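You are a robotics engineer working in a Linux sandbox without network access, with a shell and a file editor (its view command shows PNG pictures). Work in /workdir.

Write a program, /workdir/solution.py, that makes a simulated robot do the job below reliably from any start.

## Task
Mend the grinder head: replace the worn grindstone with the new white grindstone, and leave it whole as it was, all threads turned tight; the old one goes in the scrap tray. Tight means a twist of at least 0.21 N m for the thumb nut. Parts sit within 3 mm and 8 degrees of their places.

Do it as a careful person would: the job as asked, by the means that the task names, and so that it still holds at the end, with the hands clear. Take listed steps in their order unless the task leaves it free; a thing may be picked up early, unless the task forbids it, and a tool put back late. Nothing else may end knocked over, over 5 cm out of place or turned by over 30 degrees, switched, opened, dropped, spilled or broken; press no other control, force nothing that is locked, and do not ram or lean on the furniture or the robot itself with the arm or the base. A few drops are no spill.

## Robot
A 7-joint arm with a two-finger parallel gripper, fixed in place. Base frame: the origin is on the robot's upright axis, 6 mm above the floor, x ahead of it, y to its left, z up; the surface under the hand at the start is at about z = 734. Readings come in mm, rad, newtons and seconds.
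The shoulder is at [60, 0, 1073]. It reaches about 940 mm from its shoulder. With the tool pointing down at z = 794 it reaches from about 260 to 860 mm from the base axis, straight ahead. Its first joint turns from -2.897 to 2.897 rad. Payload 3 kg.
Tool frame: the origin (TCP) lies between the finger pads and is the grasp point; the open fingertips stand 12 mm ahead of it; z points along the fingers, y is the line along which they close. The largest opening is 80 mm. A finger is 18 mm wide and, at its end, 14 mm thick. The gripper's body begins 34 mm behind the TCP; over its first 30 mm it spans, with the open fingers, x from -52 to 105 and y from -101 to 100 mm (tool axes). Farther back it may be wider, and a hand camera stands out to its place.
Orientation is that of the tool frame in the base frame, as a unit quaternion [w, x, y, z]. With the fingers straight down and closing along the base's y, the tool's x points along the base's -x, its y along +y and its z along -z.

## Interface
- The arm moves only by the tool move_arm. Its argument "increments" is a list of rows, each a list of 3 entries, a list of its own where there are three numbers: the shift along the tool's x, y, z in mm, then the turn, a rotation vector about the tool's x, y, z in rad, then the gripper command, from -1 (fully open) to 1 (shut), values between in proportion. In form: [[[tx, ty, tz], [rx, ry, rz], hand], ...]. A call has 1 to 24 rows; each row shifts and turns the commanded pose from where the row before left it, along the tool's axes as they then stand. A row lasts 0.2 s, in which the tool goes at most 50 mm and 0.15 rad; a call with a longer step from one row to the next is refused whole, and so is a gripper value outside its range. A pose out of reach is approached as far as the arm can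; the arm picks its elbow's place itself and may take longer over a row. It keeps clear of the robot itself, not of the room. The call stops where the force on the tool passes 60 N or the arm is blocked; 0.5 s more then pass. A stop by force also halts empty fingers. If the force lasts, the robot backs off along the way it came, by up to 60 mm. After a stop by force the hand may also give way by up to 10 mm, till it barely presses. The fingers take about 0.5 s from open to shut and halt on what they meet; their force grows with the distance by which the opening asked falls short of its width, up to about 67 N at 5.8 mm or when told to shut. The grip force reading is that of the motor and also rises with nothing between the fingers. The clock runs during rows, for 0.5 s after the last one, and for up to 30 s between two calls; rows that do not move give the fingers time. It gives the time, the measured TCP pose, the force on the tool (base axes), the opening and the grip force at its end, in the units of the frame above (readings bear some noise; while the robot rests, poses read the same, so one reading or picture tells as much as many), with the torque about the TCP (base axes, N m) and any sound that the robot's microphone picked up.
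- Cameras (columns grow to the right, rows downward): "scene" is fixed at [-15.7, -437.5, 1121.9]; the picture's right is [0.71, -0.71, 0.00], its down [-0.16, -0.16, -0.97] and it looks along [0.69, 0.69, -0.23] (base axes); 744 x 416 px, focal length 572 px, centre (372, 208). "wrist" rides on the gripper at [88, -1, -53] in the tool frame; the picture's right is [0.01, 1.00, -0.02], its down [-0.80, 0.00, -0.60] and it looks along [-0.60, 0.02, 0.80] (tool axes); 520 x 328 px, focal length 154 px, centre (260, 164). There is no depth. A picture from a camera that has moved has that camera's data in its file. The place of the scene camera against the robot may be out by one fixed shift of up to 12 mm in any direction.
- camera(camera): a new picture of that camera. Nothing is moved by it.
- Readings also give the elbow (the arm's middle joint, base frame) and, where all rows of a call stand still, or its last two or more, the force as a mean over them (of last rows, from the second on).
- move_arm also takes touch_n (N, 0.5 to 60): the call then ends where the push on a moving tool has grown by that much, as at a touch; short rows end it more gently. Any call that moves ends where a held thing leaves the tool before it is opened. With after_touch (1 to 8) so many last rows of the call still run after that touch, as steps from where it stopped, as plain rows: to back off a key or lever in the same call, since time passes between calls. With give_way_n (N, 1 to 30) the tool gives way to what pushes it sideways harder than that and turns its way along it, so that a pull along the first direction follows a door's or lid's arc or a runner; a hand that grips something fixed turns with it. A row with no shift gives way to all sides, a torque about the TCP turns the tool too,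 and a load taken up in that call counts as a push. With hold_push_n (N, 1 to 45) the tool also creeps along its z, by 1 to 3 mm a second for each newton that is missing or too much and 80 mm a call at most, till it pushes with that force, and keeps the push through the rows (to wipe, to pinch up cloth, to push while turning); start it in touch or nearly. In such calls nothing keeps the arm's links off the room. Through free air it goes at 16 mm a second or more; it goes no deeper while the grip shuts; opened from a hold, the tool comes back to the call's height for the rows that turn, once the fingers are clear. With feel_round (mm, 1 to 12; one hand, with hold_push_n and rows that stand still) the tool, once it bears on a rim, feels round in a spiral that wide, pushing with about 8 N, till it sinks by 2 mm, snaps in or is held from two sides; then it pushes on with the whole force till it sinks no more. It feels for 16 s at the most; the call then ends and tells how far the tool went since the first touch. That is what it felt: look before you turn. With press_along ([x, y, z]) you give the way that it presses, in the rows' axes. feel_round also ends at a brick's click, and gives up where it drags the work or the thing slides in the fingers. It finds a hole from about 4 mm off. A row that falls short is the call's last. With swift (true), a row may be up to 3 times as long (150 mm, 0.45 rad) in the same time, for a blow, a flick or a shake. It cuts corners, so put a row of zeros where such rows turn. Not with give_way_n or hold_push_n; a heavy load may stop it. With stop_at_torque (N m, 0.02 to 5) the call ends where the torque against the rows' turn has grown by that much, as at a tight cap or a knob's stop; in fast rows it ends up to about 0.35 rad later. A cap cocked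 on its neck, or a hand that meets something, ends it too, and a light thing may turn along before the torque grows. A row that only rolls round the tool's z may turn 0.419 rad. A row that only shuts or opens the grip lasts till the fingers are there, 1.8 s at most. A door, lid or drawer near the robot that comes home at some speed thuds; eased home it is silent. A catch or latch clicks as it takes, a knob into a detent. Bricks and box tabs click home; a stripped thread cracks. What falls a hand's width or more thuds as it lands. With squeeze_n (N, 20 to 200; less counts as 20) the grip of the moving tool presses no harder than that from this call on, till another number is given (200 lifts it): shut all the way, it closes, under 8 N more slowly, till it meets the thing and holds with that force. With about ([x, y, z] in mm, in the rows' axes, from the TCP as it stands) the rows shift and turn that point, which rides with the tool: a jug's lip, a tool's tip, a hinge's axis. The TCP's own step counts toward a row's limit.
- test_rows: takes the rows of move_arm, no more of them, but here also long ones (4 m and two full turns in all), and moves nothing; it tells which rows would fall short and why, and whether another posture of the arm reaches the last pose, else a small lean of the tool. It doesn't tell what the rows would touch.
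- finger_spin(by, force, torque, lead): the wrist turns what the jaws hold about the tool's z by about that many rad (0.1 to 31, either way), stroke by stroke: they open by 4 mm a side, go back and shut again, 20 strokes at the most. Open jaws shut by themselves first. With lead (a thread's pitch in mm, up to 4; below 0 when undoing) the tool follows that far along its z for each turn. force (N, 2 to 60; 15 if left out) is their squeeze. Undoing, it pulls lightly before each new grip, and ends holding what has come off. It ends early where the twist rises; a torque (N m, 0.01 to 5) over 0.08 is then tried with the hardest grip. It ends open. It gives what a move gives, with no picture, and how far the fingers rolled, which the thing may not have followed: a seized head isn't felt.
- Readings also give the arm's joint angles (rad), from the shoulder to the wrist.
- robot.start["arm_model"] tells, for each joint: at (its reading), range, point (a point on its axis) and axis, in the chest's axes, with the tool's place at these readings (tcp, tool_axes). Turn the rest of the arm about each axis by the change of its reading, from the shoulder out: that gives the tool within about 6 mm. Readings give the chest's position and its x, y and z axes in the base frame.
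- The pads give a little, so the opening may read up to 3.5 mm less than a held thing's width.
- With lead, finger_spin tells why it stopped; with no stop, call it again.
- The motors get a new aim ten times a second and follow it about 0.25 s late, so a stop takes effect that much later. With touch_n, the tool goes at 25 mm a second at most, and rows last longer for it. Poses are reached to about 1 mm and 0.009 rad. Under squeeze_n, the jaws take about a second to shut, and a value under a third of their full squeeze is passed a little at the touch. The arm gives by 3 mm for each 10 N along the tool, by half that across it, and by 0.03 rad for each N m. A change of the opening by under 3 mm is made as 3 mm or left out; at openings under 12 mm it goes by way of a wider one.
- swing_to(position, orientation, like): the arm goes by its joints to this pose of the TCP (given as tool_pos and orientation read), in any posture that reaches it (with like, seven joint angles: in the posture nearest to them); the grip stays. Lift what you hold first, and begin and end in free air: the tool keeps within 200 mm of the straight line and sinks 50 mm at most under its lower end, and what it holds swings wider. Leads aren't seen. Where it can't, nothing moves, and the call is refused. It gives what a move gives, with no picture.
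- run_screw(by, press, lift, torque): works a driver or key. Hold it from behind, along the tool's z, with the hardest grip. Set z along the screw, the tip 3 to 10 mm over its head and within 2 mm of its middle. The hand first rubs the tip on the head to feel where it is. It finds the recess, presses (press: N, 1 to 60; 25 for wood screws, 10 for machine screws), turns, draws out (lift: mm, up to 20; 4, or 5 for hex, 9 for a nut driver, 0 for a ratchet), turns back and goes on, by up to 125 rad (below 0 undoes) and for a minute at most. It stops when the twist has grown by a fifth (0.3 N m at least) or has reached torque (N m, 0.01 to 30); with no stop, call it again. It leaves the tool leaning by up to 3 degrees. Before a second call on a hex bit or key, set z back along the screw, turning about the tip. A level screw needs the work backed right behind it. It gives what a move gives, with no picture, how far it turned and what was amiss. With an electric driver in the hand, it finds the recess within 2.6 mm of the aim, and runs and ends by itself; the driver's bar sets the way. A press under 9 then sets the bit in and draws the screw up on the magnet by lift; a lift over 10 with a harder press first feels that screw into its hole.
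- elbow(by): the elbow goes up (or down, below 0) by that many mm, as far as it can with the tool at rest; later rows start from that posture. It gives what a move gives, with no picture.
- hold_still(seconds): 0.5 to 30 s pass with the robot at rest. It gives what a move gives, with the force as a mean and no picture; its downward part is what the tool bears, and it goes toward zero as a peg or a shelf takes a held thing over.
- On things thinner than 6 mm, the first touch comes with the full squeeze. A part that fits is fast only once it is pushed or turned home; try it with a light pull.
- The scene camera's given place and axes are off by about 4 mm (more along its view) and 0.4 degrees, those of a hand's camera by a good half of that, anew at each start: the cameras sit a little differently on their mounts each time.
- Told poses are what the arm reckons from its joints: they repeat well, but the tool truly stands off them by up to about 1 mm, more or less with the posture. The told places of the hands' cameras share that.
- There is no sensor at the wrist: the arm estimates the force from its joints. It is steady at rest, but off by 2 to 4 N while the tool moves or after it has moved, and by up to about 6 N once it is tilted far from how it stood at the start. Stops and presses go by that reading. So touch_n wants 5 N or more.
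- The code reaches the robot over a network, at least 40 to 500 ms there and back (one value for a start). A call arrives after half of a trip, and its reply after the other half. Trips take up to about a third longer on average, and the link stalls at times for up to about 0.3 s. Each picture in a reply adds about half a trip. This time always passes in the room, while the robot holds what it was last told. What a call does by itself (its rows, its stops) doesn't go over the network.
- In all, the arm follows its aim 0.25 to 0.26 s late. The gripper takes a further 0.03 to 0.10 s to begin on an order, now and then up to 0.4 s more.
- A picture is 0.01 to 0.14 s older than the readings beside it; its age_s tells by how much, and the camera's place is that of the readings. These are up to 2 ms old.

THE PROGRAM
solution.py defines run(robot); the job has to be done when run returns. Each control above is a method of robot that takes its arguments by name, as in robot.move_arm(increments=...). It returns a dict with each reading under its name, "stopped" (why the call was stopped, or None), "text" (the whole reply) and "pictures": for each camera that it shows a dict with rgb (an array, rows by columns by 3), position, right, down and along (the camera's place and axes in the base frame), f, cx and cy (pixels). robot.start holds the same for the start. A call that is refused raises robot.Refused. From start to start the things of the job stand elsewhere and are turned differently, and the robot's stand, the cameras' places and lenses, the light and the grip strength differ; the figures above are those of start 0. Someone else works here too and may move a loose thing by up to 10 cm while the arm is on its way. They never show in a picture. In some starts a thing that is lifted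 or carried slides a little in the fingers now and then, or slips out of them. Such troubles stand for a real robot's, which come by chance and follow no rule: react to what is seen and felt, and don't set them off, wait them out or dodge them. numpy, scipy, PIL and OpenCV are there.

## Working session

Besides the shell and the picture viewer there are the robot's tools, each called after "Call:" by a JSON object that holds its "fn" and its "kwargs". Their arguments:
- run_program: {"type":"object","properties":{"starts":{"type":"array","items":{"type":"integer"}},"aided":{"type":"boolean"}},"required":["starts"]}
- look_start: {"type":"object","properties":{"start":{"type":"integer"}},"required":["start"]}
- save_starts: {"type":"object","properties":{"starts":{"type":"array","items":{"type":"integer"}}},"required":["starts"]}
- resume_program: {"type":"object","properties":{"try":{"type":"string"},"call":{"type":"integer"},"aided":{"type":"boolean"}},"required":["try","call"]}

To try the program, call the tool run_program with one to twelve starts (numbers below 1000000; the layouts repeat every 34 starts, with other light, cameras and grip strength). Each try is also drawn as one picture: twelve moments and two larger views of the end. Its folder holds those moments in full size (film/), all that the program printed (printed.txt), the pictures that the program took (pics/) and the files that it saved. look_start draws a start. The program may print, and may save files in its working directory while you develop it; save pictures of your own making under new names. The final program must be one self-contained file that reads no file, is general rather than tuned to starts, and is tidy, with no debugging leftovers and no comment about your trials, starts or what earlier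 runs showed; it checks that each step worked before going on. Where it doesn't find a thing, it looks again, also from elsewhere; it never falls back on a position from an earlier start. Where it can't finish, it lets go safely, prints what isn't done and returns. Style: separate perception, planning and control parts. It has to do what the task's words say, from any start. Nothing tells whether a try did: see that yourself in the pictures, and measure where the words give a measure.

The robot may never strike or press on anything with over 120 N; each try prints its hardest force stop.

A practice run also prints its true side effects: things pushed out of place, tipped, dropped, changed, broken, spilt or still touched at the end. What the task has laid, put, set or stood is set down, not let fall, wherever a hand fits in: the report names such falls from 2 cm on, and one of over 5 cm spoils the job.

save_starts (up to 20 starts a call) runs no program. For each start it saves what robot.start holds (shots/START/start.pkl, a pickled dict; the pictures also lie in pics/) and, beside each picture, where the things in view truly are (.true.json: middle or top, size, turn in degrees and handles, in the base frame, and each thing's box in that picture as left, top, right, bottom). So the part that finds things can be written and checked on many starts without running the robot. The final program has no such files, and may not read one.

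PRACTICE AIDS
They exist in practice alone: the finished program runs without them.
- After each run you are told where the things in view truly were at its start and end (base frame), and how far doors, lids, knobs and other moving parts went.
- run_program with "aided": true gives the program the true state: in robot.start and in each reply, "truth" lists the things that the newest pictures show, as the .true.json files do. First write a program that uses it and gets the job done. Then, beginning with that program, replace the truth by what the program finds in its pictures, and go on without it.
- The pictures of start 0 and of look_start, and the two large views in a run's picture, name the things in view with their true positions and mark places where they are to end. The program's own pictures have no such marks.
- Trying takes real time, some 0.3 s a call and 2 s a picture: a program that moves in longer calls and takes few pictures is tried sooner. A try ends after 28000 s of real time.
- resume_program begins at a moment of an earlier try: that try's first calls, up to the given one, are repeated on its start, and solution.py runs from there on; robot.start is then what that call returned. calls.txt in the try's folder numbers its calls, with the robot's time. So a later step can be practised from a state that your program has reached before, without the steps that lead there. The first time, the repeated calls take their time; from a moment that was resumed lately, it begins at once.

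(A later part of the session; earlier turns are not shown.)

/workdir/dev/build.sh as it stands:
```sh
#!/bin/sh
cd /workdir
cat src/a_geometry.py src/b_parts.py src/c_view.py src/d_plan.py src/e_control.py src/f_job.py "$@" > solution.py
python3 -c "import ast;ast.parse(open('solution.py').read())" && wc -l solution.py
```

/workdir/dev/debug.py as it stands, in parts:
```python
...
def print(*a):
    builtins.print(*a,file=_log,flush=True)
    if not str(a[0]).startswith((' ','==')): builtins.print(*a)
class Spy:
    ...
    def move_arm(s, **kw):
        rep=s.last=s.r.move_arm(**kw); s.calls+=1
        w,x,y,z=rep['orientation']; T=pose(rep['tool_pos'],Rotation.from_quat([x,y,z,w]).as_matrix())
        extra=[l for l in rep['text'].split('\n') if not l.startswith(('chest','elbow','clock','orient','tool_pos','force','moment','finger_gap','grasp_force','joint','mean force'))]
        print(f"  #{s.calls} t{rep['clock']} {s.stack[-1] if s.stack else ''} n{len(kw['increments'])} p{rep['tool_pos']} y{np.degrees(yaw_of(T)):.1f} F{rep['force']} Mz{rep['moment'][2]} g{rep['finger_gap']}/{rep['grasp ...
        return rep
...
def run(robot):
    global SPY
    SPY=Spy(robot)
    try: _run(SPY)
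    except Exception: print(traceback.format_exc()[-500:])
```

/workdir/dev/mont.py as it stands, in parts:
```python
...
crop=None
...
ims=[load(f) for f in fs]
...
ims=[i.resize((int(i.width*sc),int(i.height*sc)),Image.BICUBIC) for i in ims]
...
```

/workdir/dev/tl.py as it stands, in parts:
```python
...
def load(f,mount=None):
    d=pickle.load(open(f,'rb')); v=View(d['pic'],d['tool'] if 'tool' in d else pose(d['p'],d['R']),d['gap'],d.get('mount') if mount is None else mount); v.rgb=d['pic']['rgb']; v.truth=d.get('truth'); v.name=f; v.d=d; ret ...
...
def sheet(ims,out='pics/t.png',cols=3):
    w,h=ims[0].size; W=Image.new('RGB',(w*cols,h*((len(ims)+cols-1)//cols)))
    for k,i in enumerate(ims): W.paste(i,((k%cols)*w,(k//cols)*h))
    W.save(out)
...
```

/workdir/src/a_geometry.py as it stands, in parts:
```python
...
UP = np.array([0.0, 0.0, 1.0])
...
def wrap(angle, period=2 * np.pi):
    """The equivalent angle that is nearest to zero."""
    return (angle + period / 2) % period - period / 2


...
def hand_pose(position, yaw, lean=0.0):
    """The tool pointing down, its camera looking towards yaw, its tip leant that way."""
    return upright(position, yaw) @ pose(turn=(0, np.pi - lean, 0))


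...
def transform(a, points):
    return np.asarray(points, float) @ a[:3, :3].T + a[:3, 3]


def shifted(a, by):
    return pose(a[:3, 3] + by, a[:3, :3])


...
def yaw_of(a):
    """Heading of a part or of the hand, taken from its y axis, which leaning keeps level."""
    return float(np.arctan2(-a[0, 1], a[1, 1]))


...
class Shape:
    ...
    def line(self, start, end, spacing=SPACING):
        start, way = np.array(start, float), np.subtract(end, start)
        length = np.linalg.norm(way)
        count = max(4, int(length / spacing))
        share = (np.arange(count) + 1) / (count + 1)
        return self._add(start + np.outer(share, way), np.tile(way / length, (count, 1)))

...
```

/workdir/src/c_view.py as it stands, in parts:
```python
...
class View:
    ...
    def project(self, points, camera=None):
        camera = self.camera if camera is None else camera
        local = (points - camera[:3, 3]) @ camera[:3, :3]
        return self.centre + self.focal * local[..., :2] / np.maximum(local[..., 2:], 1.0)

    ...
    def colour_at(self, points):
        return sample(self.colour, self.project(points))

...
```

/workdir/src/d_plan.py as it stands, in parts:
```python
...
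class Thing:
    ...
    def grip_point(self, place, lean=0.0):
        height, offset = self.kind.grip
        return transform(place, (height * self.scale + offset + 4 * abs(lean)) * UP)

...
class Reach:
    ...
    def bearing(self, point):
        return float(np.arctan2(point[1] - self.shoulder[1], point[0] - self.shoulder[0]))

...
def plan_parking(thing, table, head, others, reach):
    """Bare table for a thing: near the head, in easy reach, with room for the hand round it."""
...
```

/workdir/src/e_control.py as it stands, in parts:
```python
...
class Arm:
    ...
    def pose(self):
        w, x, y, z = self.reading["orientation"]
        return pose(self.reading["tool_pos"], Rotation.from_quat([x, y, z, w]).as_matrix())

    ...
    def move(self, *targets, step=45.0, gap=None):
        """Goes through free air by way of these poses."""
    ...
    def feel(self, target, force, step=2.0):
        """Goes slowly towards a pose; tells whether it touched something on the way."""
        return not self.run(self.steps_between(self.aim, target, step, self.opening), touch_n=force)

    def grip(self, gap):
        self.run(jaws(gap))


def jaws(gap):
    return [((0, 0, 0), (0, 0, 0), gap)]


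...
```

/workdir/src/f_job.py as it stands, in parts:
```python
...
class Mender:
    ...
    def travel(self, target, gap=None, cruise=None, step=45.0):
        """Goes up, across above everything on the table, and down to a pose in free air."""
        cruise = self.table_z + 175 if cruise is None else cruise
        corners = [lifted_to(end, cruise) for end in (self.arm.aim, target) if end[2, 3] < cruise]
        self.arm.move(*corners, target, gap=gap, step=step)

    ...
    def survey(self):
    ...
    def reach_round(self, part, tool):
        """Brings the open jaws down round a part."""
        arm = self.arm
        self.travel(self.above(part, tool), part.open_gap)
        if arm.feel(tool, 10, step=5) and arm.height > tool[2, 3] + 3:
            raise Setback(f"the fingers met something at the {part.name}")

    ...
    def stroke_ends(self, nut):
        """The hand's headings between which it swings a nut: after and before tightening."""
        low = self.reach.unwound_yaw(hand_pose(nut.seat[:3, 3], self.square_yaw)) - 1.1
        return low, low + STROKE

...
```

```bash
cd /workdir && for s in 4 5 6 7 10 11 12 14 15 16 17 18; do echo "--- $s"; grep -E -B1 -A1 "SLID" runs/018_start$s/log.txt | grep -v '^--' | cut -c1-130 | paste - - - | sed 's/  */ /g' | grep -v nut | head -12; done
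```

```text
--- 4
 hold update q 0.74 d [ 0.91 0.44 -1.04] rot deg [-0. -0.32 -0.21]	 SLID cover [424.83 321.25 778.06] yaw -40.6 tilt 0.3	 T throat cover [426.0, 321.0, 802.0] -41.0 0 [777.0, 827.0]
 hold update q 0.7 d [-2.72 0.25 1.72] rot deg [ 0. 0.31 -0.02]	 SLID auger [283.62 354.49 774.74] yaw -55.7 tilt 0.2	 T feed auger [282.0, 352.0, 793.0] -55.0 0 [776.0, 810.0]
 hold update q 0.79 d [ 0.31 0.13 -1.19] rot deg [-0. -0.42 0.26]	 SLID worn grindstone [278.95 607.61 781.07] yaw -65.2 tilt 0.6	 T worn grindstone [280.0, 607.0, 794.0] -65.0 1 [780.0, 809.0]
--- 5
 hold update q 0.73 d [-0.24 0.14 -0.79] rot deg [-0. -0.51 0.07]	 SLID cover [265.54 469.69 778.95] yaw -42.8 tilt 0.5	 T throat cover [266.0, 471.0, 803.0] -42.0 0 [777.0, 828.0]
 hold update q 0.85 d [ 0.55 0.17 -1.14] rot deg [-0. -0.39 -0.15]	 SLID upper plate [385.24 325.15 778.55] yaw -42.6 tilt 0.5	 T upper grinding plate [386.0, 326.0, 793.0] -42.0 0 [778.0, 808.0]
 hold update q 0.74 d [ 0.06 -0.07 -0.99] rot deg [-0. -0.53 0.33]	 SLID worn grindstone [275.82 751.29 782.37] yaw -91.2 tilt 0.5	 T worn grindstone [276.0, 751.0, 796.0] -91.0 0 [781.0, 810.0]
--- 6
 hold update q 0.7 d [ 0.43 0.54 -0.73] rot deg [-0. -0.47 0.02]	 SLID cover [571.42 175.33 777.3 ] yaw -51.4 tilt 0.6	 T throat cover [572.0, 175.0, 801.0] -51.0 0 [776.0, 825.0]
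 hold update q 0.87 d [ 1.2 -0.16 -1.03] rot deg [-0. -0.61 -0.03]	 SLID upper plate [419.87 349.72 777.17] yaw -51.4 tilt 0.8	 T upper grinding plate [420.0, 350.0, 791.0] -51.0 0 [777.0, 806.0]
 hold update q 0.64 d [-1.41 0.19 -0.7 ] rot deg [-0.01 -2.63 1.04]	 SLID auger [620.19 489.49 860.97] yaw -52.6 tilt 2.7	 T feed auger [619.0, 488.0, 877.0] -53.0 0 [860.0, 894.0]
--- 7
 hold update q 0.76 d [ 0.02 0.17 -0.95] rot deg [ 0. -0.26 -0.01]	 SLID cover [169.21 447.37 774.7 ] yaw -46.9 tilt 0.3	 T throat cover [170.0, 448.0, 800.0] -47.0 0 [774.0, 826.0]
 hold update q 0.77 d [ 0.33 0.1 -1.08] rot deg [-0. -0.31 0.2 ]	 SLID upper plate [320.07 327.56 775.08] yaw -46.9 tilt 0.4	 T upper grinding plate [321.0, 328.0, 790.0] -47.0 0 [775.0, 806.0]
 hold update q 0.76 d [ 0.71 -0.24 -0.67] rot deg [-0. 1.51 -0.13]	 SLID upper plate [339.04 564.96 865.51] yaw -46.9 tilt 1.3	 T upper grinding plate [341.0, 565.0, 881.0] -47.0 1 [864.0, 898.0]
--- 10
 hold update q 0.73 d [ 0.15 -0.73 -1.01] rot deg [ 0. -0.12 -0.19]	 SLID cover [385.79 385.69 784.67] yaw -42.9 tilt 0.3	 T throat cover [386.0, 386.0, 809.0] -43.0 0 [783.0, 834.0]
 hold update q 0.85 d [ 0.8 -0.25 -0.57] rot deg [ 0. -0.35 -0.17]	 SLID upper plate [239.75 505.52 785.38] yaw -42.9 tilt 0.5	 T upper grinding plate [240.0, 506.0, 800.0] -43.0 0 [785.0, 815.0]
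 hold update q 0.7 d [-2.68 -0.08 1.27] rot deg [-0. 0.91 -0.02]	 SLID auger [482.77 278.14 782.64] yaw -43.1 tilt 0.9	 T feed auger [481.0, 276.0, 801.0] -43.0 0 [783.0, 818.0]
--- 11
 hold update q 0.69 d [ 0.41 -0.31 -1.56] rot deg [-0. -0.63 0.27]	 SLID cover [363.53 385.79 784.43] yaw -50.3 tilt 0.6	 T throat cover [364.0, 387.0, 808.0] -50.0 0 [783.0, 833.0]
 hold update q 0.7 d [0.2 0.01 6.99] rot deg [-0. -0.42 -0.12]	 SLID cover [363.58 384.93 776.16] yaw -50.2 tilt 0.5	 T throat cover [365.0, 386.0, 800.0] -50.0 0 [775.0, 825.0]
 hold update q 0.8 d [ 0.79 0. -1.73] rot deg [-0. -0.65 -0.18]	 SLID upper plate [212.87 548.71 783.52] yaw -49.9 tilt 0.4	 T upper grinding plate [214.0, 550.0, 798.0] -50.0 0 [783.0, 813.0]
--- 12
 hold update q 0.73 d [-0.31 0.22 -1.37] rot deg [ 0. -0.56 0.08]	 SLID cover [441.46 256.92 772.51] yaw -49.9 tilt 0.6	 T throat cover [442.0, 257.0, 798.0] -50.0 0 [772.0, 823.0]
 hold update q 0.84 d [ 0.35 0.21 -1.06] rot deg [ 0. -0.57 0.11]	 SLID upper plate [558.8 100.74 773.09] yaw -49.9 tilt 0.6	 T upper grinding plate [559.0, 101.0, 788.0] -50.0 0 [773.0, 804.0]
 hold update q 0.76 d [-2.94 0.18 0.58] rot deg [ 0.01 0.48 -0.31]	 SLID auger [305.11 313.17 771.44] yaw -64.4 tilt 0.5	 T feed auger [303.0, 312.0, 790.0] -65.0 0 [772.0, 808.0]
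--- 14
 hold update q 0.76 d [-0.24 0.09 -0.77] rot deg [ 0. -0.62 -0.56]	 SLID cover [359.87 365.52 773.9 ] yaw -42.9 tilt 0.6	 T throat cover [360.0, 366.0, 799.0] -43.0 0 [773.0, 825.0]
 hold update q 0.84 d [ 0.33 0.08 -0.96] rot deg [ 0. -0.53 -0.8 ]	 SLID upper plate [209.41 484.25 775. ] yaw -42.7 tilt 0.5	 T upper grinding plate [209.0, 484.0, 790.0] -43.0 0 [775.0, 805.0]
 hold update q 0.8 d [-0.8 0.03 0.5 ] rot deg [ 0. -1.61 -0.16]	 SLID worn grindstone [635.41 450.37 776.95] yaw 37.9 tilt 1.6	 T worn grindstone [636.0, 450.0, 792.0] 38.0 0 [777.0, 807.0]
--- 15
 hold update q 0.74 d [-0.26 0.01 -1.41] rot deg [ 0. -0.46 -0.21]	 SLID cover [260.77 407.88 775.12] yaw -52.1 tilt 0.5	 T throat cover [261.0, 408.0, 800.0] -52.0 0 [774.0, 826.0]
 hold update q 0.77 d [ 0.57 -0.02 -1.74] rot deg [ 0. -0.4 -0.24]	 SLID upper plate [469.94 202.91 775.47] yaw -51.8 tilt 0.1	 T upper grinding plate [470.0, 203.0, 791.0] -52.0 0 [775.0, 806.0]
 hold update q 0.65 d [-3.05 0.07 0.43] rot deg [0. 0.25 0.79]	 SLID auger [228.18 570.08 773.88] yaw -53.1 tilt 0.7	 T feed auger [226.0, 568.0, 793.0] -52.0 0 [775.0, 811.0]
--- 16
 hold update q 0.85 d [ 0.39 -0.22 -1.15] rot deg [-0. -0.35 -0.08]	 SLID upper plate [228.89 606.27 771.06] yaw -51.1 tilt 0.3	 T upper grinding plate [229.0, 607.0, 786.0] -51.0 0 [771.0, 801.0]
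 hold update q 0.65 d [-0.95 -0.16 -0.98] rot deg [ 0.02 -0.83 -1.95]	 SLID auger [424.57 342.35 770.17] yaw -64.1 tilt 0.9	 T feed auger [423.0, 342.0, 787.0] -66.0 0 [770.0, 805.0]
--- 17
 hold update q 0.74 d [-0.72 -0.07 -1.03] rot deg [ 0. -0.84 -0.54]	 SLID cover [227.59 533.37 789.39] yaw -49.5 tilt 0.8	 T throat cover [228.0, 533.0, 813.0] -50.0 0 [788.0, 838.0]
 hold update q 0.79 d [ 0.66 0.61 -0.37] rot deg [ 0. -0.54 -0.2 ]	 SLID upper plate [581.48 121.24 788.7 ] yaw -50.1 tilt 0.5	 T upper grinding plate [582.0, 122.0, 803.0] -50.0 0 [787.0, 818.0]
--- 18
 hold update q 0.74 d [-0.14 0.13 -0.78] rot deg [ 0. -0.53 -0.1 ]	 SLID cover [305.18 403.68 787.2 ] yaw -40.5 tilt 0.6	 T throat cover [305.0, 404.0, 811.0] -41.0 0 [786.0, 836.0]
 hold update q 0.81 d [ 0.76 -0.13 -0.03] rot deg [ 0. -0.6 0.68]	 SLID upper plate [505.48 272.39 786.35] yaw -41.6 tilt 0.4	 T upper grinding plate [505.0, 273.0, 800.0] -42.0 0 [784.0, 815.0]
 hold update q 0.75 d [-3.25 -0.01 1.26] rot deg [-0. 0.32 -0.76]	 SLID auger [173.37 449.85 785.71] yaw -69.6 tilt 0.2	 T feed auger [170.0, 448.0, 803.0] -70.0 1 [786.0, 821.0]
```

```bash
cd /workdir && cat dev/tl.py dev/mont.py; ls runs/018_start10/*.pkl | tail -22 | tr '\n' ' '; grep -E "picture v0(2[5-9]|3)" runs/018_start10/log.txt | head -12; cat > dev/show.py <<'EOF'
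import sys,pickle,cv2,numpy as np
out,cols,scale=sys.argv[1],int(sys.argv[2]),float(sys.argv[3]); crop=None; ims=[]
for f in sys.argv[4:]:
    if f.startswith('crop='): crop=[int(v) for v in f[5:].split(',')]; continue
    im=np.asarray(pickle.load(open(f,'rb'))['pic']['rgb'])[...,::-1] if f.endswith('pkl') else cv2.imread(f)
    if crop: im=im[crop[1]:crop[3],crop[0]:crop[2]]
    ims.append(cv2.resize(np.ascontiguousarray(im),None,fx=scale,fy=scale,interpolation=cv2.INTER_CUBIC))
h=max(i.shape[0] for i in ims); w=max(i.shape[1] for i in ims)
S=np.zeros((h*((len(ims)+cols-1)//cols),w*cols,3),np.uint8)
for k,i in enumerate(ims): S[k//cols*h:k//cols*h+i.shape[0],k%cols*w:k%cols*w+i.shape[1]]=i
cv2.imwrite(out,S)
EOF
python3 dev/show.py /tmp/a.png 2 1.7 runs/018_start10/v025.pkl runs/018_start10/v030.pkl runs/018_start11/v012.pkl runs/018_start4/v023.pkl
```

```text
import pickle,glob,sys,json,time
for _f in ('a_geometry','b_parts','c_view'): exec(open(f'/workdir/src/{_f}.py').read())
from PIL import Image, ImageDraw
def load(f,mount=None):
    d=pickle.load(open(f,'rb')); v=View(d['pic'],d['tool'] if 'tool' in d else pose(d['p'],d['R']),d['gap'],d.get('mount') if mount is None else mount); v.rgb=d['pic']['rgb']; v.truth=d.get('truth'); v.name=f; v.d=d; return v
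def draw(v,items,size=500,pad=12):
    px=np.vstack([v.project(transform(p,v.outline(s,p,k)[0]*k)) for s,p,k in items])
    if not len(px): return Image.fromarray(v.rgb).resize((size,size))
    lo=np.floor(px.min(0)-pad).astype(int); hi=px.max(0)+pad; w=int(max(hi-lo)); z=size/w
    im=Image.fromarray(v.rgb).crop((lo[0],lo[1],lo[0]+w,lo[1]+w)).resize((size,size),Image.BICUBIC); d=ImageDraw.Draw(im)
    for q in (px+0.5-lo)*z: d.ellipse([q[0]-1,q[1]-1,q[0]+.5,q[1]+.5],fill=(0,255,255))
    d.text((3,3),getattr(v,'name','')[-30:],fill=(255,255,0))
    return im
def sheet(ims,out='pics/t.png',cols=3):
    w,h=ims[0].size; W=Image.new('RGB',(w*cols,h*((len(ims)+cols-1)//cols)))
    for k,i in enumerate(ims): W.paste(i,((k%cols)*w,(k//cols)*h))
    W.save(out)
def shot(s):
    d=pickle.load(open(f'/workdir/shots/{s}/start.pkl','rb')); T={}
    for c in('scene','wrist'):
        j=json.load(open(f'/workdir/shots/{s}/pics/000_{c}.true.json'))
        for t in (j if isinstance(j,list) else j.get('things')): T[t['name']]=t
    return d,T
import sys,pickle,glob
from PIL import Image, ImageDraw
def load(f):
    if f.endswith('.pkl'): return Image.fromarray(pickle.load(open(f,'rb'))['pic']['rgb'])
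    return Image.open(f).convert('RGB')
out=sys.argv[1]; cols=int(sys.argv[2]); sc=float(sys.argv[3]); fs=sys.argv[4:]
crop=None
if fs[0].startswith('crop='): crop=tuple(map(int,fs[0][5:].split(','))); fs=fs[1:]
ims=[load(f) for f in fs]
if crop: ims=[i.crop(crop) for i in ims]
ims=[i.resize((int(i.width*sc),int(i.height*sc)),Image.BICUBIC) for i in ims]
w=max(i.width for i in ims);h=max(i.height for i in ims)
W=Image.new('RGB',(w*cols,h*((len(ims)+cols-1)//cols)))
for k,i in enumerate(ims):
    ImageDraw.Draw(i).text((3,3),'/'.join(fs[k].replace('pics/','').split('/')[-2:]),fill=(255,255,0))
    W.paste(i,((k%cols)*w,(k//cols)*h))
W.save(out)
runs/018_start10/v125.pkl runs/018_start10/v126.pkl runs/018_start10/v127.pkl runs/018_start10/v128.pkl runs/018_start10/v129.pkl runs/018_start10/v130.pkl runs/018_start10/v131.pkl runs/018_start10/v132.pkl runs/018_start10/v133.pkl runs/018_start10/v134.pkl runs/018_start10/v135.pkl runs/018_start10/v136.pkl runs/018_start10/v137.pkl runs/018_start10/v138.pkl runs/018_start10/v139.pkl runs/018_start10/v140.pkl runs/018_start10/v141.pkl runs/018_start10/v142.pkl runs/018_start10/v143.pkl runs/018_start10/v144.pkl runs/018_start10/v145.pkl runs/018_start10/v146.pkl   #174 picture v025 ['search']
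  #176 picture v026 ['search']
  #178 picture v027 ['pick_from_table']
  #180 picture v028 ['search']
  #182 picture v029 ['search']
  #184 picture v030 ['pick_from_table']
  #186 picture v031 ['search']
  #188 picture v032 ['search']
  #190 picture v033 ['pick_from_table']
  #192 picture v034 ['search']
  #194 picture v035 ['search']
  #196 picture v036 ['pick_from_table']
```

View /tmp/a.png

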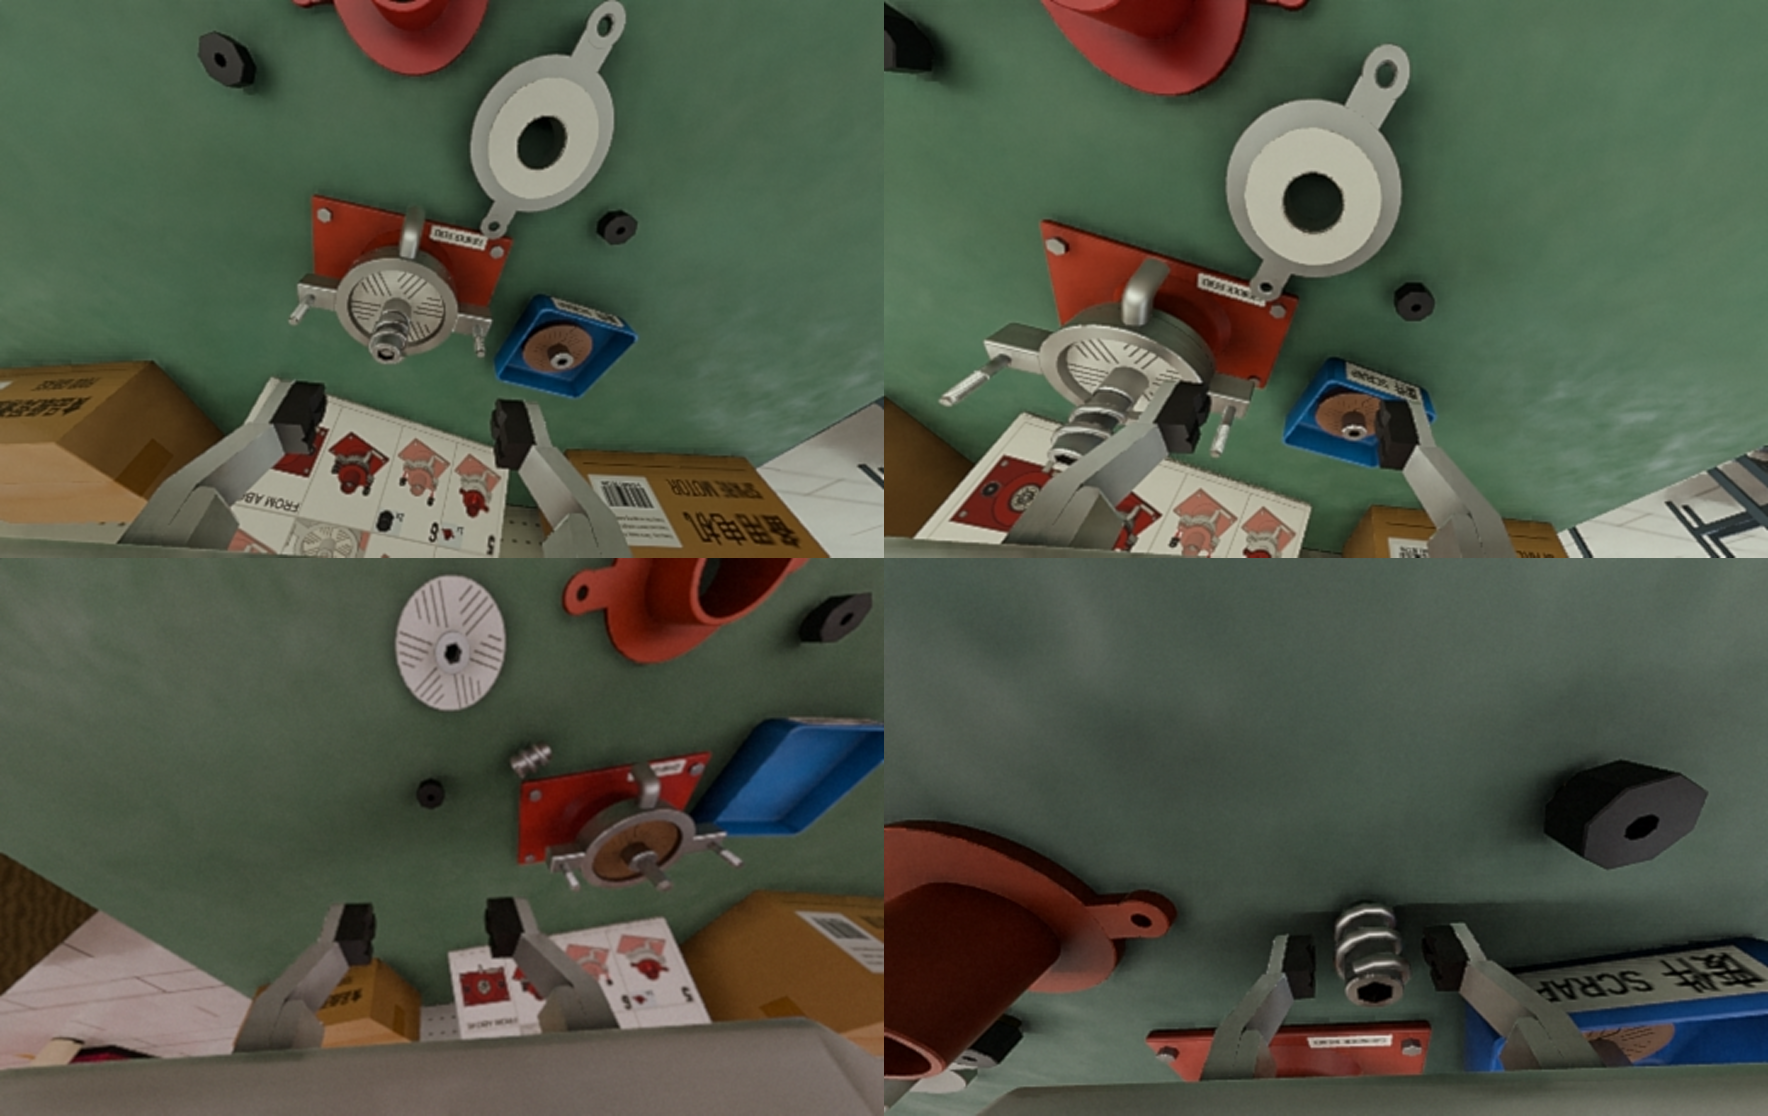

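```bash
cd /workdir && cat > dev/t5.py <<'EOF'
exec(open('dev/tl.py').read())
import re
ims=[]
for s in (4,6,7,14):
    L=open(f'runs/018_start{s}/log.txt').read()
    for m in re.finditer(r'== put_on\(auger\).*?(?=== slide_on)',L,re.S):
        n=re.findall(r'picture (v\d+)',m.group(0))[-3:]
        v=load(f'runs/018_start{s}/{n[1]}.pkl')
        im=Image.fromarray(v.rgb).crop((240,180,330,280)).resize((360,400),Image.BICUBIC) if 0 else None
        c=v.project(transform(v.tool,(0,0,8))).astype(int)
        im=Image.fromarray(v.rgb).crop((c[0]-36,c[1]-42,c[0]+36,c[1]+42)).resize((360,420),Image.BICUBIC)
        t=[t for t in v.truth if t['name']=='feed auger'][0]
        ImageDraw.Draw(im).text((3,3),f"{s} tilt {t['tilt']} yaw-hand {wrap(np.radians(t['yaw'])-yaw_of(v.tool))*57.3:.0f}",fill=(255,255,0)); ims.append(im)
        v=load(f'runs/018_start{s}/{n[0]}.pkl'); c=v.project(np.array(t['centre'])).astype(int)
        ims.append(Image.fromarray(v.rgb).crop((c[0]-24,c[1]-28,c[0]+24,c[1]+28)).resize((360,420),Image.BICUBIC))
print(t)
ims=ims[::2]+ims[1::2]
for n in (12,13,14,15,16):
    v=load(f'runs/018_start11/v0{n}.pkl'); c=v.project(np.array([518,379,759.])).astype(int)
    ims.append(Image.fromarray(v.rgb).crop((c[0]-24,c[1]-28,c[0]+24,c[1]+28)).resize((360,420),Image.BICUBIC))
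print([t for t in v.truth if t['name']=='feed auger'])
sheet(ims,'/tmp/a.png',5)
EOF
python3 dev/t5.py
```

```text
{'name': 'feed auger', 'centre': [480.0, 280.0, 752.0], 'size': [29.0, 29.0, 36.0], 'yaw': -43.0, 'tilt': 0, 'foot_top_z': [734.0, 770.0]}
[{'name': 'feed auger', 'centre': [518.0, 379.0, 759.0], 'size': [29.0, 29.0, 35.0], 'yaw': -119.0, 'tilt': 90, 'foot_top_z': [740.0, 777.0]}]
```

View /tmp/a.png

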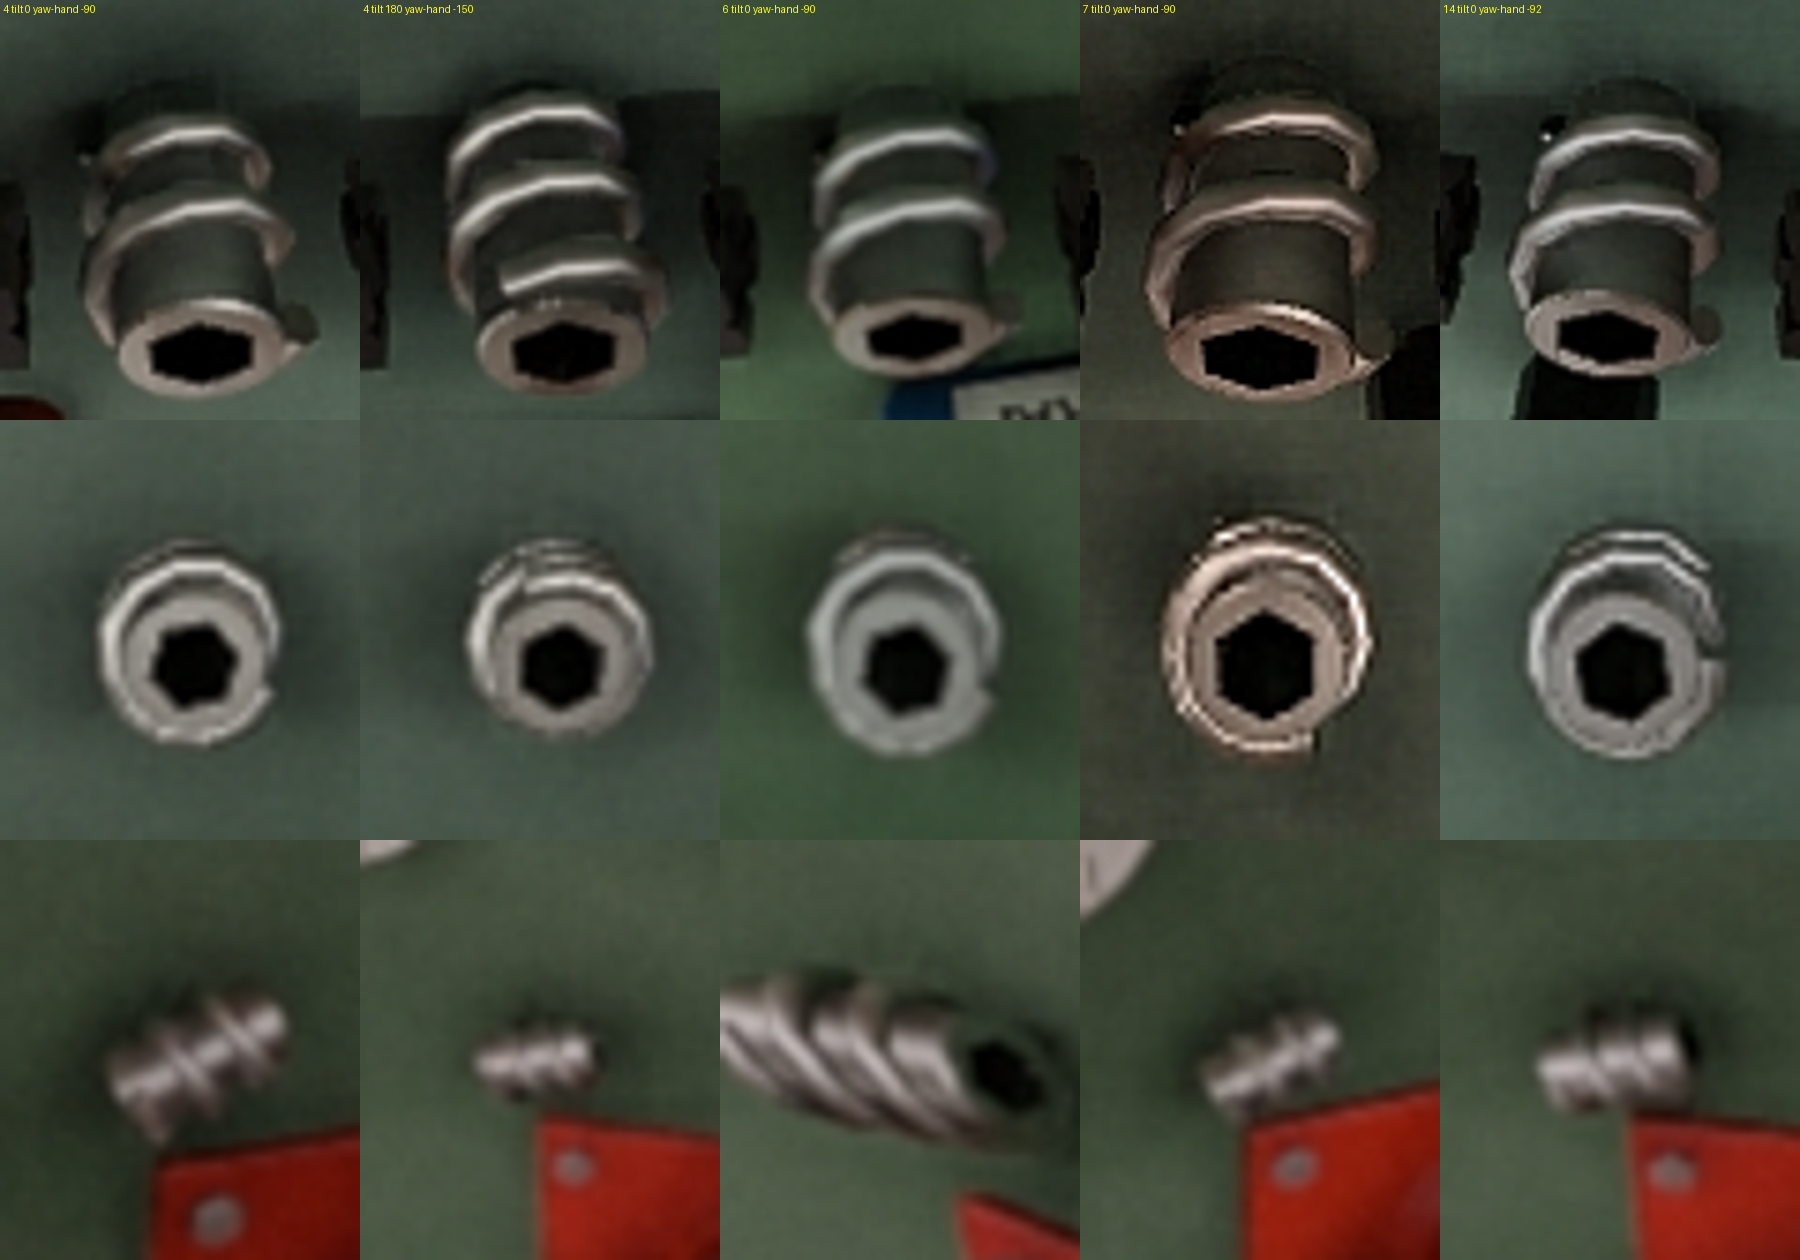

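View /workdir/runs/018_start10/film.png

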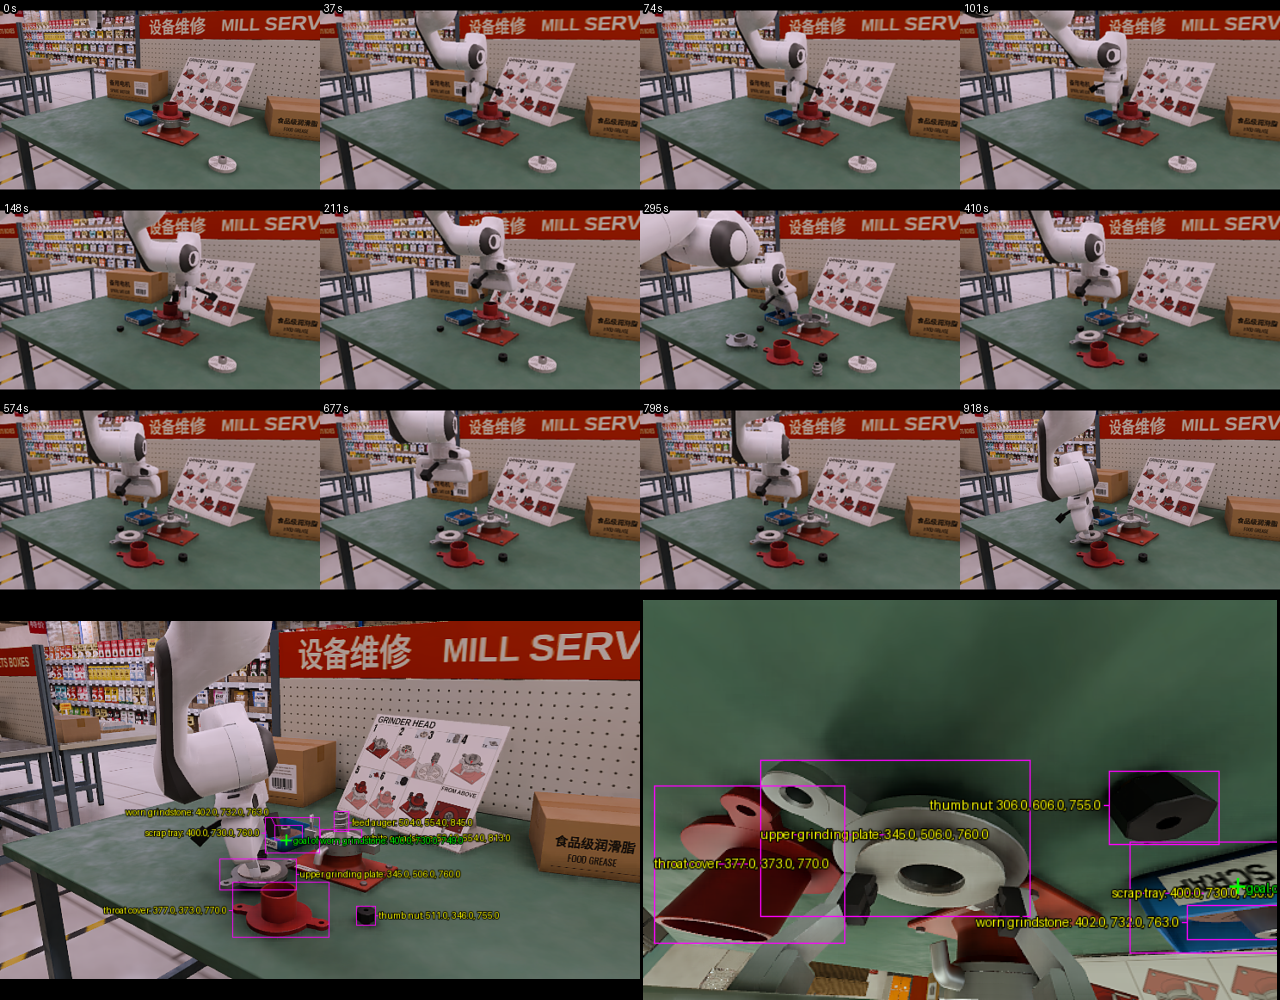

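```bash
cd /workdir && cat > dev/t6.py <<'EOF'
exec(open('dev/tl.py').read())
import re
ims=[]
for s in (4,6,7,14):
    L=open(f'runs/018_start{s}/log.txt').read()
    for m in re.finditer(r'== put_on\(auger\).*?(?=== slide_on)',L,re.S):
        n=re.findall(r'picture (v\d+)',m.group(0))[-3:]
        v=load(f'runs/018_start{s}/{n[1]}.pkl'); v2=load(f'runs/018_start{s}/{n[2]}.pkl')
        th=[t for t in v2.d['things'] if t['name']=='auger'][0]; P=th['place']; k=th['scale']
        a0=np.arctan2(*(v.eye-P[:3,3])[1::-1])
        # unrolled cylinder r=12.3
        A,Z=np.meshgrid(np.linspace(-1.9,1.9,380),np.linspace(40,-5,450))
        pts=P[:3,3]+k*np.dstack([12.3*np.cos(a0+A),12.3*np.sin(a0+A),Z])
        im=Image.fromarray(np.clip(v.colour_at(pts)*1.4,0,255).astype(np.uint8)); d=ImageDraw.Draw(im)
        for z in range(0,40,5): d.line([(0,(40-z)*10),(12,(40-z)*10)],fill=(0,255,255)); d.line([(184,(40-z)*10),(196,(40-z)*10)],fill=(0,255,255)); d.line([(368,(40-z)*10),(380,(40-z)*10)],fill=(0,255,255)); d.text((14,(40-z)*10-5),str(z),fill=(0,255,255))
        ims.append(im)
sheet(ims,'/tmp/a.png',5)
EOF
python3 dev/t6.py
```

```text
(no output)
```

View /tmp/a.png

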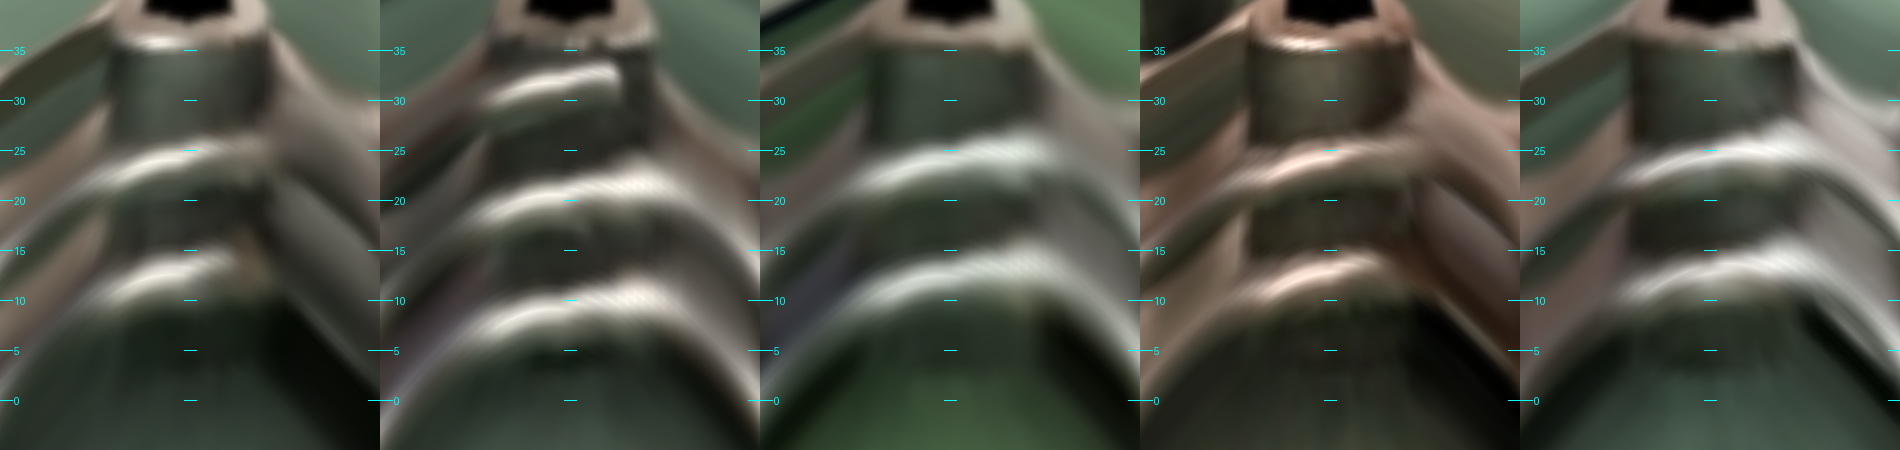

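```bash
cd /workdir && python3 - <<'EOF'
import json,glob,collections
c=collections.Counter()
for f in glob.glob('shots/*/pics/*.true.json'):
    j=json.load(open(f))
    for t in (j if isinstance(j,list) else j.get('things')): c[(t['name'],t.get('tilt'))]+=1
print(c)
EOF
sed -i "s/if not l.startswith(('chest',/if not l.startswith(('stops so far','chest',/" dev/debug.py
cat > dev/x_shut.py <<'EOF'
def mend(self):
    self.survey()
    arm=self.arm; nut=self.nuts[0]
    tool=hand_pose(nut.grip_point(nut.place),self.stroke_ends(nut)[0])
    self.reach_round(nut,tool)
    w=nut.width
    for name,wide,shut,opt in (('A',6.5,0,{}),('C',12,0,{}),('D',6.5,w-7,{}),('E',6.5,w-1,{}),('B',6.5,0,dict(squeeze_n=100)),('F',6.5,0,dict(squeeze_n=40))):
        out=[]
        for off in (-2,-1,0,1,2):
            r=''
            for k in range(4):
                arm.grip(w+wide); arm.move(tool@pose((0,off,0)))
                t0=arm.reading['clock']
                ok=arm.run(jaws(shut),**opt,**(dict(touch_n=25) if k>1 else {}))
                r+='.' if ok else ('X' if 'limit' in arm.reading['text'] else 't')
            out.append(r)
        print('SHUT',name,out,round(arm.reading['clock']-t0,1),arm.gap,arm.reading['grasp_force'])
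    arm.run(jaws(w+6.5),squeeze_n=200)
    spot=plan_parking(self.stack[0],self.table,self.head,[self.white,self.tray],self.reach)
    yaw=self.reach.bearing(spot)+np.pi/2
    res=[]
    for lean,side in ((0,0),(-30,0),(-45,0),(-55,0),(-65,0),(-75,0),(25,0),(35,0),(45,0),(60,0),(75,0),(0,20),(0,30),(0,40)):
        T=hand_pose(spot,yaw,np.radians(lean))@pose(turn=(np.radians(side),0,0))
        try:
            self.travel(shifted(T,175*UP),gap=30)
            low=-min(transform(T,[(105,0,-34),(-60,0,-34),(0,101,-34),(0,-101,-34),(0,0,25)])[:,2]-spot[2])
            arm.feel(shifted(T,(low+10)*UP),15,step=5)
            t=arm.feel(T,6,step=3)
            res.append((lean,side,t,round(arm.height-self.table_z,1)))
            arm.move(shifted(T,175*UP))
        except Setback as e: res.append((lean,side,str(e)))
    print('LEAN',res)
Mender.mend=mend
EOF
dev/build.sh dev/debug.py dev/x_shut.py
```

```text
Counter({('thumb nut', 0): 136, ('white grindstone', 0): 68, ('upper grinding plate', 0): 68, ('throat cover', 0): 68, ('millhead scrap', None): 66, ('feed auger', 0): 38, ('scrap tray', 0): 16})
1435 solution.py
```

Call:
{"fn": "run_program", "kwargs": {"starts": [11,17,4], "aided": true}}

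```text
start 11: the program ran to its end; ended at 562 s after 442 calls; force stops 17, the hardest at 60 N; side effects: none; picture: runs/019_start11/film.png
truly, at the start (base frame, mm): white grindstone middle [486.0, 270.0, 759.0], turned -136.0 degrees; feed auger middle [531.0, 510.0, 844.0], turned -50.0 degrees; upper grinding plate middle [531.0, 510.0, 826.0], turned -50.0 degrees; throat cover middle [531.0, 510.0, 848.0], turned -50.0 degrees; thumb nut middle [485.0, 565.0, 841.0], turned -50.0 degrees; thumb nut middle [576.0, 455.0, 841.0], turned -50.0 degrees; millhead scrap top [401.0, 637.0, 748.0], turned -61.0 degrees
truly, at the end (base frame, mm): white grindstone middle [486.0, 270.0, 759.0], turned -136.0 degrees; feed auger middle [531.0, 510.0, 844.0], turned -50.0 degrees; upper grinding plate middle [531.0, 510.0, 826.0], turned -50.0 degrees; throat cover middle [531.0, 510.0, 848.0], turned -50.0 degrees; thumb nut middle [485.0, 565.0, 841.0], turned -57.0 degrees; thumb nut middle [576.0, 455.0, 841.0], turned -50.0 degrees; millhead scrap top [401.0, 637.0, 748.0], turned -61.0 degrees; scrap tray middle [401.0, 637.0, 760.0], turned -61.0 degrees
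SHUT A ['..tt', 'X...', '....', 'XXXX', '.XtX'] 0.8 29.8 61.4
SHUT C ['...t', '.XtX', '....', '...X', 'XXtt'] 0.9 29.4 61.8
SHUT D ['..tt', '..Xt', '....', '...t', '..tt'] 0.9 29.3 60.7
SHUT E ['....', '....', '....', '....', '....'] 1.2 29.3 18.2
SHUT B ['..tt', '..tX', '....', 'X.XX', '...t'] 0.9 29.3 61.2
SHUT F ['....', '....', '....', '....', '....'] 1.1 29.3 36.5
LEAN [(0, 0, True, np.float64(12.8)), (-30, 0, True, np.float64(15.5)), (-45, 0, True, np.float64(15.5)), (-55, 0, True, np.float64(17.1)), (-65, 0, True, np.float64(28.6)), (-75, 0, True, np.float64(39.2)), (25, 0, True, np.float64(15.6)), (35, 0, True, np.float64(15.6)), (45, 0, True, np.float64(33.1)), (60, 0, True, np.float64(60.6)), (75, 0, True, np.float64(87.8)), (0, 20, True, np.float64(22.1)), (0, 30, True, np.float64(25.9)), (0, 40, True, np.float64(124.6))]

start 17: the program ran to its end; ended at 568 s after 441 calls; force stops 21, the hardest at 60 N; side effects: none; picture: runs/019_start17/film.png
truly, at the start (base frame, mm): white grindstone middle [460.0, 218.0, 762.0], turned -159.0 degrees; feed auger middle [529.0, 436.0, 846.0], turned -50.0 degrees; upper grinding plate middle [529.0, 436.0, 828.0], turned -50.0 degrees; throat cover middle [529.0, 436.0, 850.0], turned -50.0 degrees; thumb nut middle [483.0, 490.0, 845.0], turned -64.0 degrees; thumb nut middle [574.0, 382.0, 844.0], turned 92.0 degrees; millhead scrap top [364.0, 371.0, 751.0], turned -78.0 degrees; scrap tray middle [364.0, 371.0, 763.0], turned -78.0 degrees
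truly, at the end (base frame, mm): white grindstone middle [460.0, 218.0, 762.0], turned -159.0 degrees; upper grinding plate middle [529.0, 436.0, 828.0], turned -50.0 degrees; throat cover middle [528.0, 436.0, 850.0], turned -50.0 degrees; thumb nut middle [574.0, 382.0, 844.0], turned 98.0 degrees; millhead scrap top [364.0, 371.0, 751.0], turned -78.0 degrees; scrap tray middle [364.0, 371.0, 763.0], turned -78.0 degrees; leaflet middle [728.0, 635.0, 889.0], turned -66.0 degrees
SHUT A ['X..X', 'XX..', '....', '..tt', '..tt'] 1.0 29.0 53.7
SHUT C ['...X', '....', '....', 'X.Xt', 'XXtX'] 0.9 29.0 54.2
SHUT D ['.Xt.', 'X.X.', '....', '.XtX', '..tt'] 1.0 29.0 53.9
SHUT E ['....', '....', '....', '....', '....'] 1.3 29.0 16.5
SHUT B ['..tt', 'XX.X', '....', 'XXXt', '..tt'] 0.9 29.0 54.4
SHUT F ['....', '....', '....', '....', '..t.'] 1.6 29.0 32.2
LEAN [(0, 0, True, np.float64(12.2)), (-30, 0, True, np.float64(15.3)), (-45, 0, True, np.float64(25.1)), (-55, 0, True, np.float64(63.8)), (-65, 0, True, np.float64(89.4)), (-75, 0, True, np.float64(119.8)), (25, 0, True, np.float64(15.0)), (35, 0, True, np.float64(15.2)), (45, 0, True, np.float64(32.5)), (60, 0, True, np.float64(59.0)), (75, 0, True, np.float64(87.7)), (0, 20, True, np.float64(21.5)), (0, 30, True, np.float64(25.2)), (0, 40, True, np.float64(34.1))]

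start 4: the program ran to its end; ended at 578 s after 442 calls; force stops 29, the hardest at 60 N; side effects: none; picture: runs/019_start4/film.png
truly, at the start (base frame, mm): white grindstone middle [330.0, 445.0, 751.0], turned -6.0 degrees; feed auger middle [457.0, 528.0, 837.0], turned -41.0 degrees; upper grinding plate middle [457.0, 528.0, 818.0], turned -41.0 degrees; throat cover middle [457.0, 528.0, 841.0], turned -41.0 degrees; thumb nut middle [403.0, 574.0, 835.0], turned 73.0 degrees; thumb nut middle [511.0, 481.0, 834.0], turned -41.0 degrees; millhead scrap top [279.0, 606.0, 741.0], turned -32.0 degrees
truly, at the end (base frame, mm): white grindstone middle [330.0, 445.0, 751.0], turned -6.0 degrees; upper grinding plate middle [457.0, 528.0, 818.0], turned -41.0 degrees; throat cover middle [457.0, 528.0, 841.0], turned -41.0 degrees; thumb nut middle [403.0, 574.0, 835.0], turned 87.0 degrees; thumb nut middle [511.0, 481.0, 834.0], turned -41.0 degrees; millhead scrap top [279.0, 606.0, 741.0], turned -32.0 degrees; scrap tray middle [279.0, 606.0, 752.0], turned -32.0 degrees; leaflet middle [621.0, 709.0, 866.0], turned -28.0 degrees
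SHUT A ['XXtX', '....', '....', '..t.', 'XXXX'] 0.9 35.4 9.5
SHUT C ['..tt', '....', '....', '...t', 'XXXX'] 1.1 29.3 66.4
SHUT D ['XXtt', '.XX.', '....', '..Xt', 'XXXX'] 0.9 29.3 46.4
SHUT E ['....', '....', '....', '....', '...t'] 0.9 29.3 19.3
SHUT B ['...X', 'XXX.', '....', '...X', 'XXXX'] 0.9 29.3 65.9
SHUT F ['....', '....', '....', '....', '....'] 1.2 29.3 39.8
LEAN [(0, 0, True, np.float64(12.8)), (-30, 0, True, np.float64(15.4)), (-45, 0, True, np.float64(15.2)), (-55, 0, True, np.float64(16.9)), (-65, 0, True, np.float64(36.9)), (-75, 0, True, np.float64(57.1)), (25, 0, True, np.float64(15.3)), (35, 0, True, np.float64(15.8)), (45, 0, True, np.float64(33.2)), (60, 0, True, np.float64(60.2)), (75, 0, True, np.float64(88.0)), (0, 20, True, np.float64(22.2)), (0, 30, True, np.float64(26.0)), (0, 40, True, np.float64(133.8))]
```

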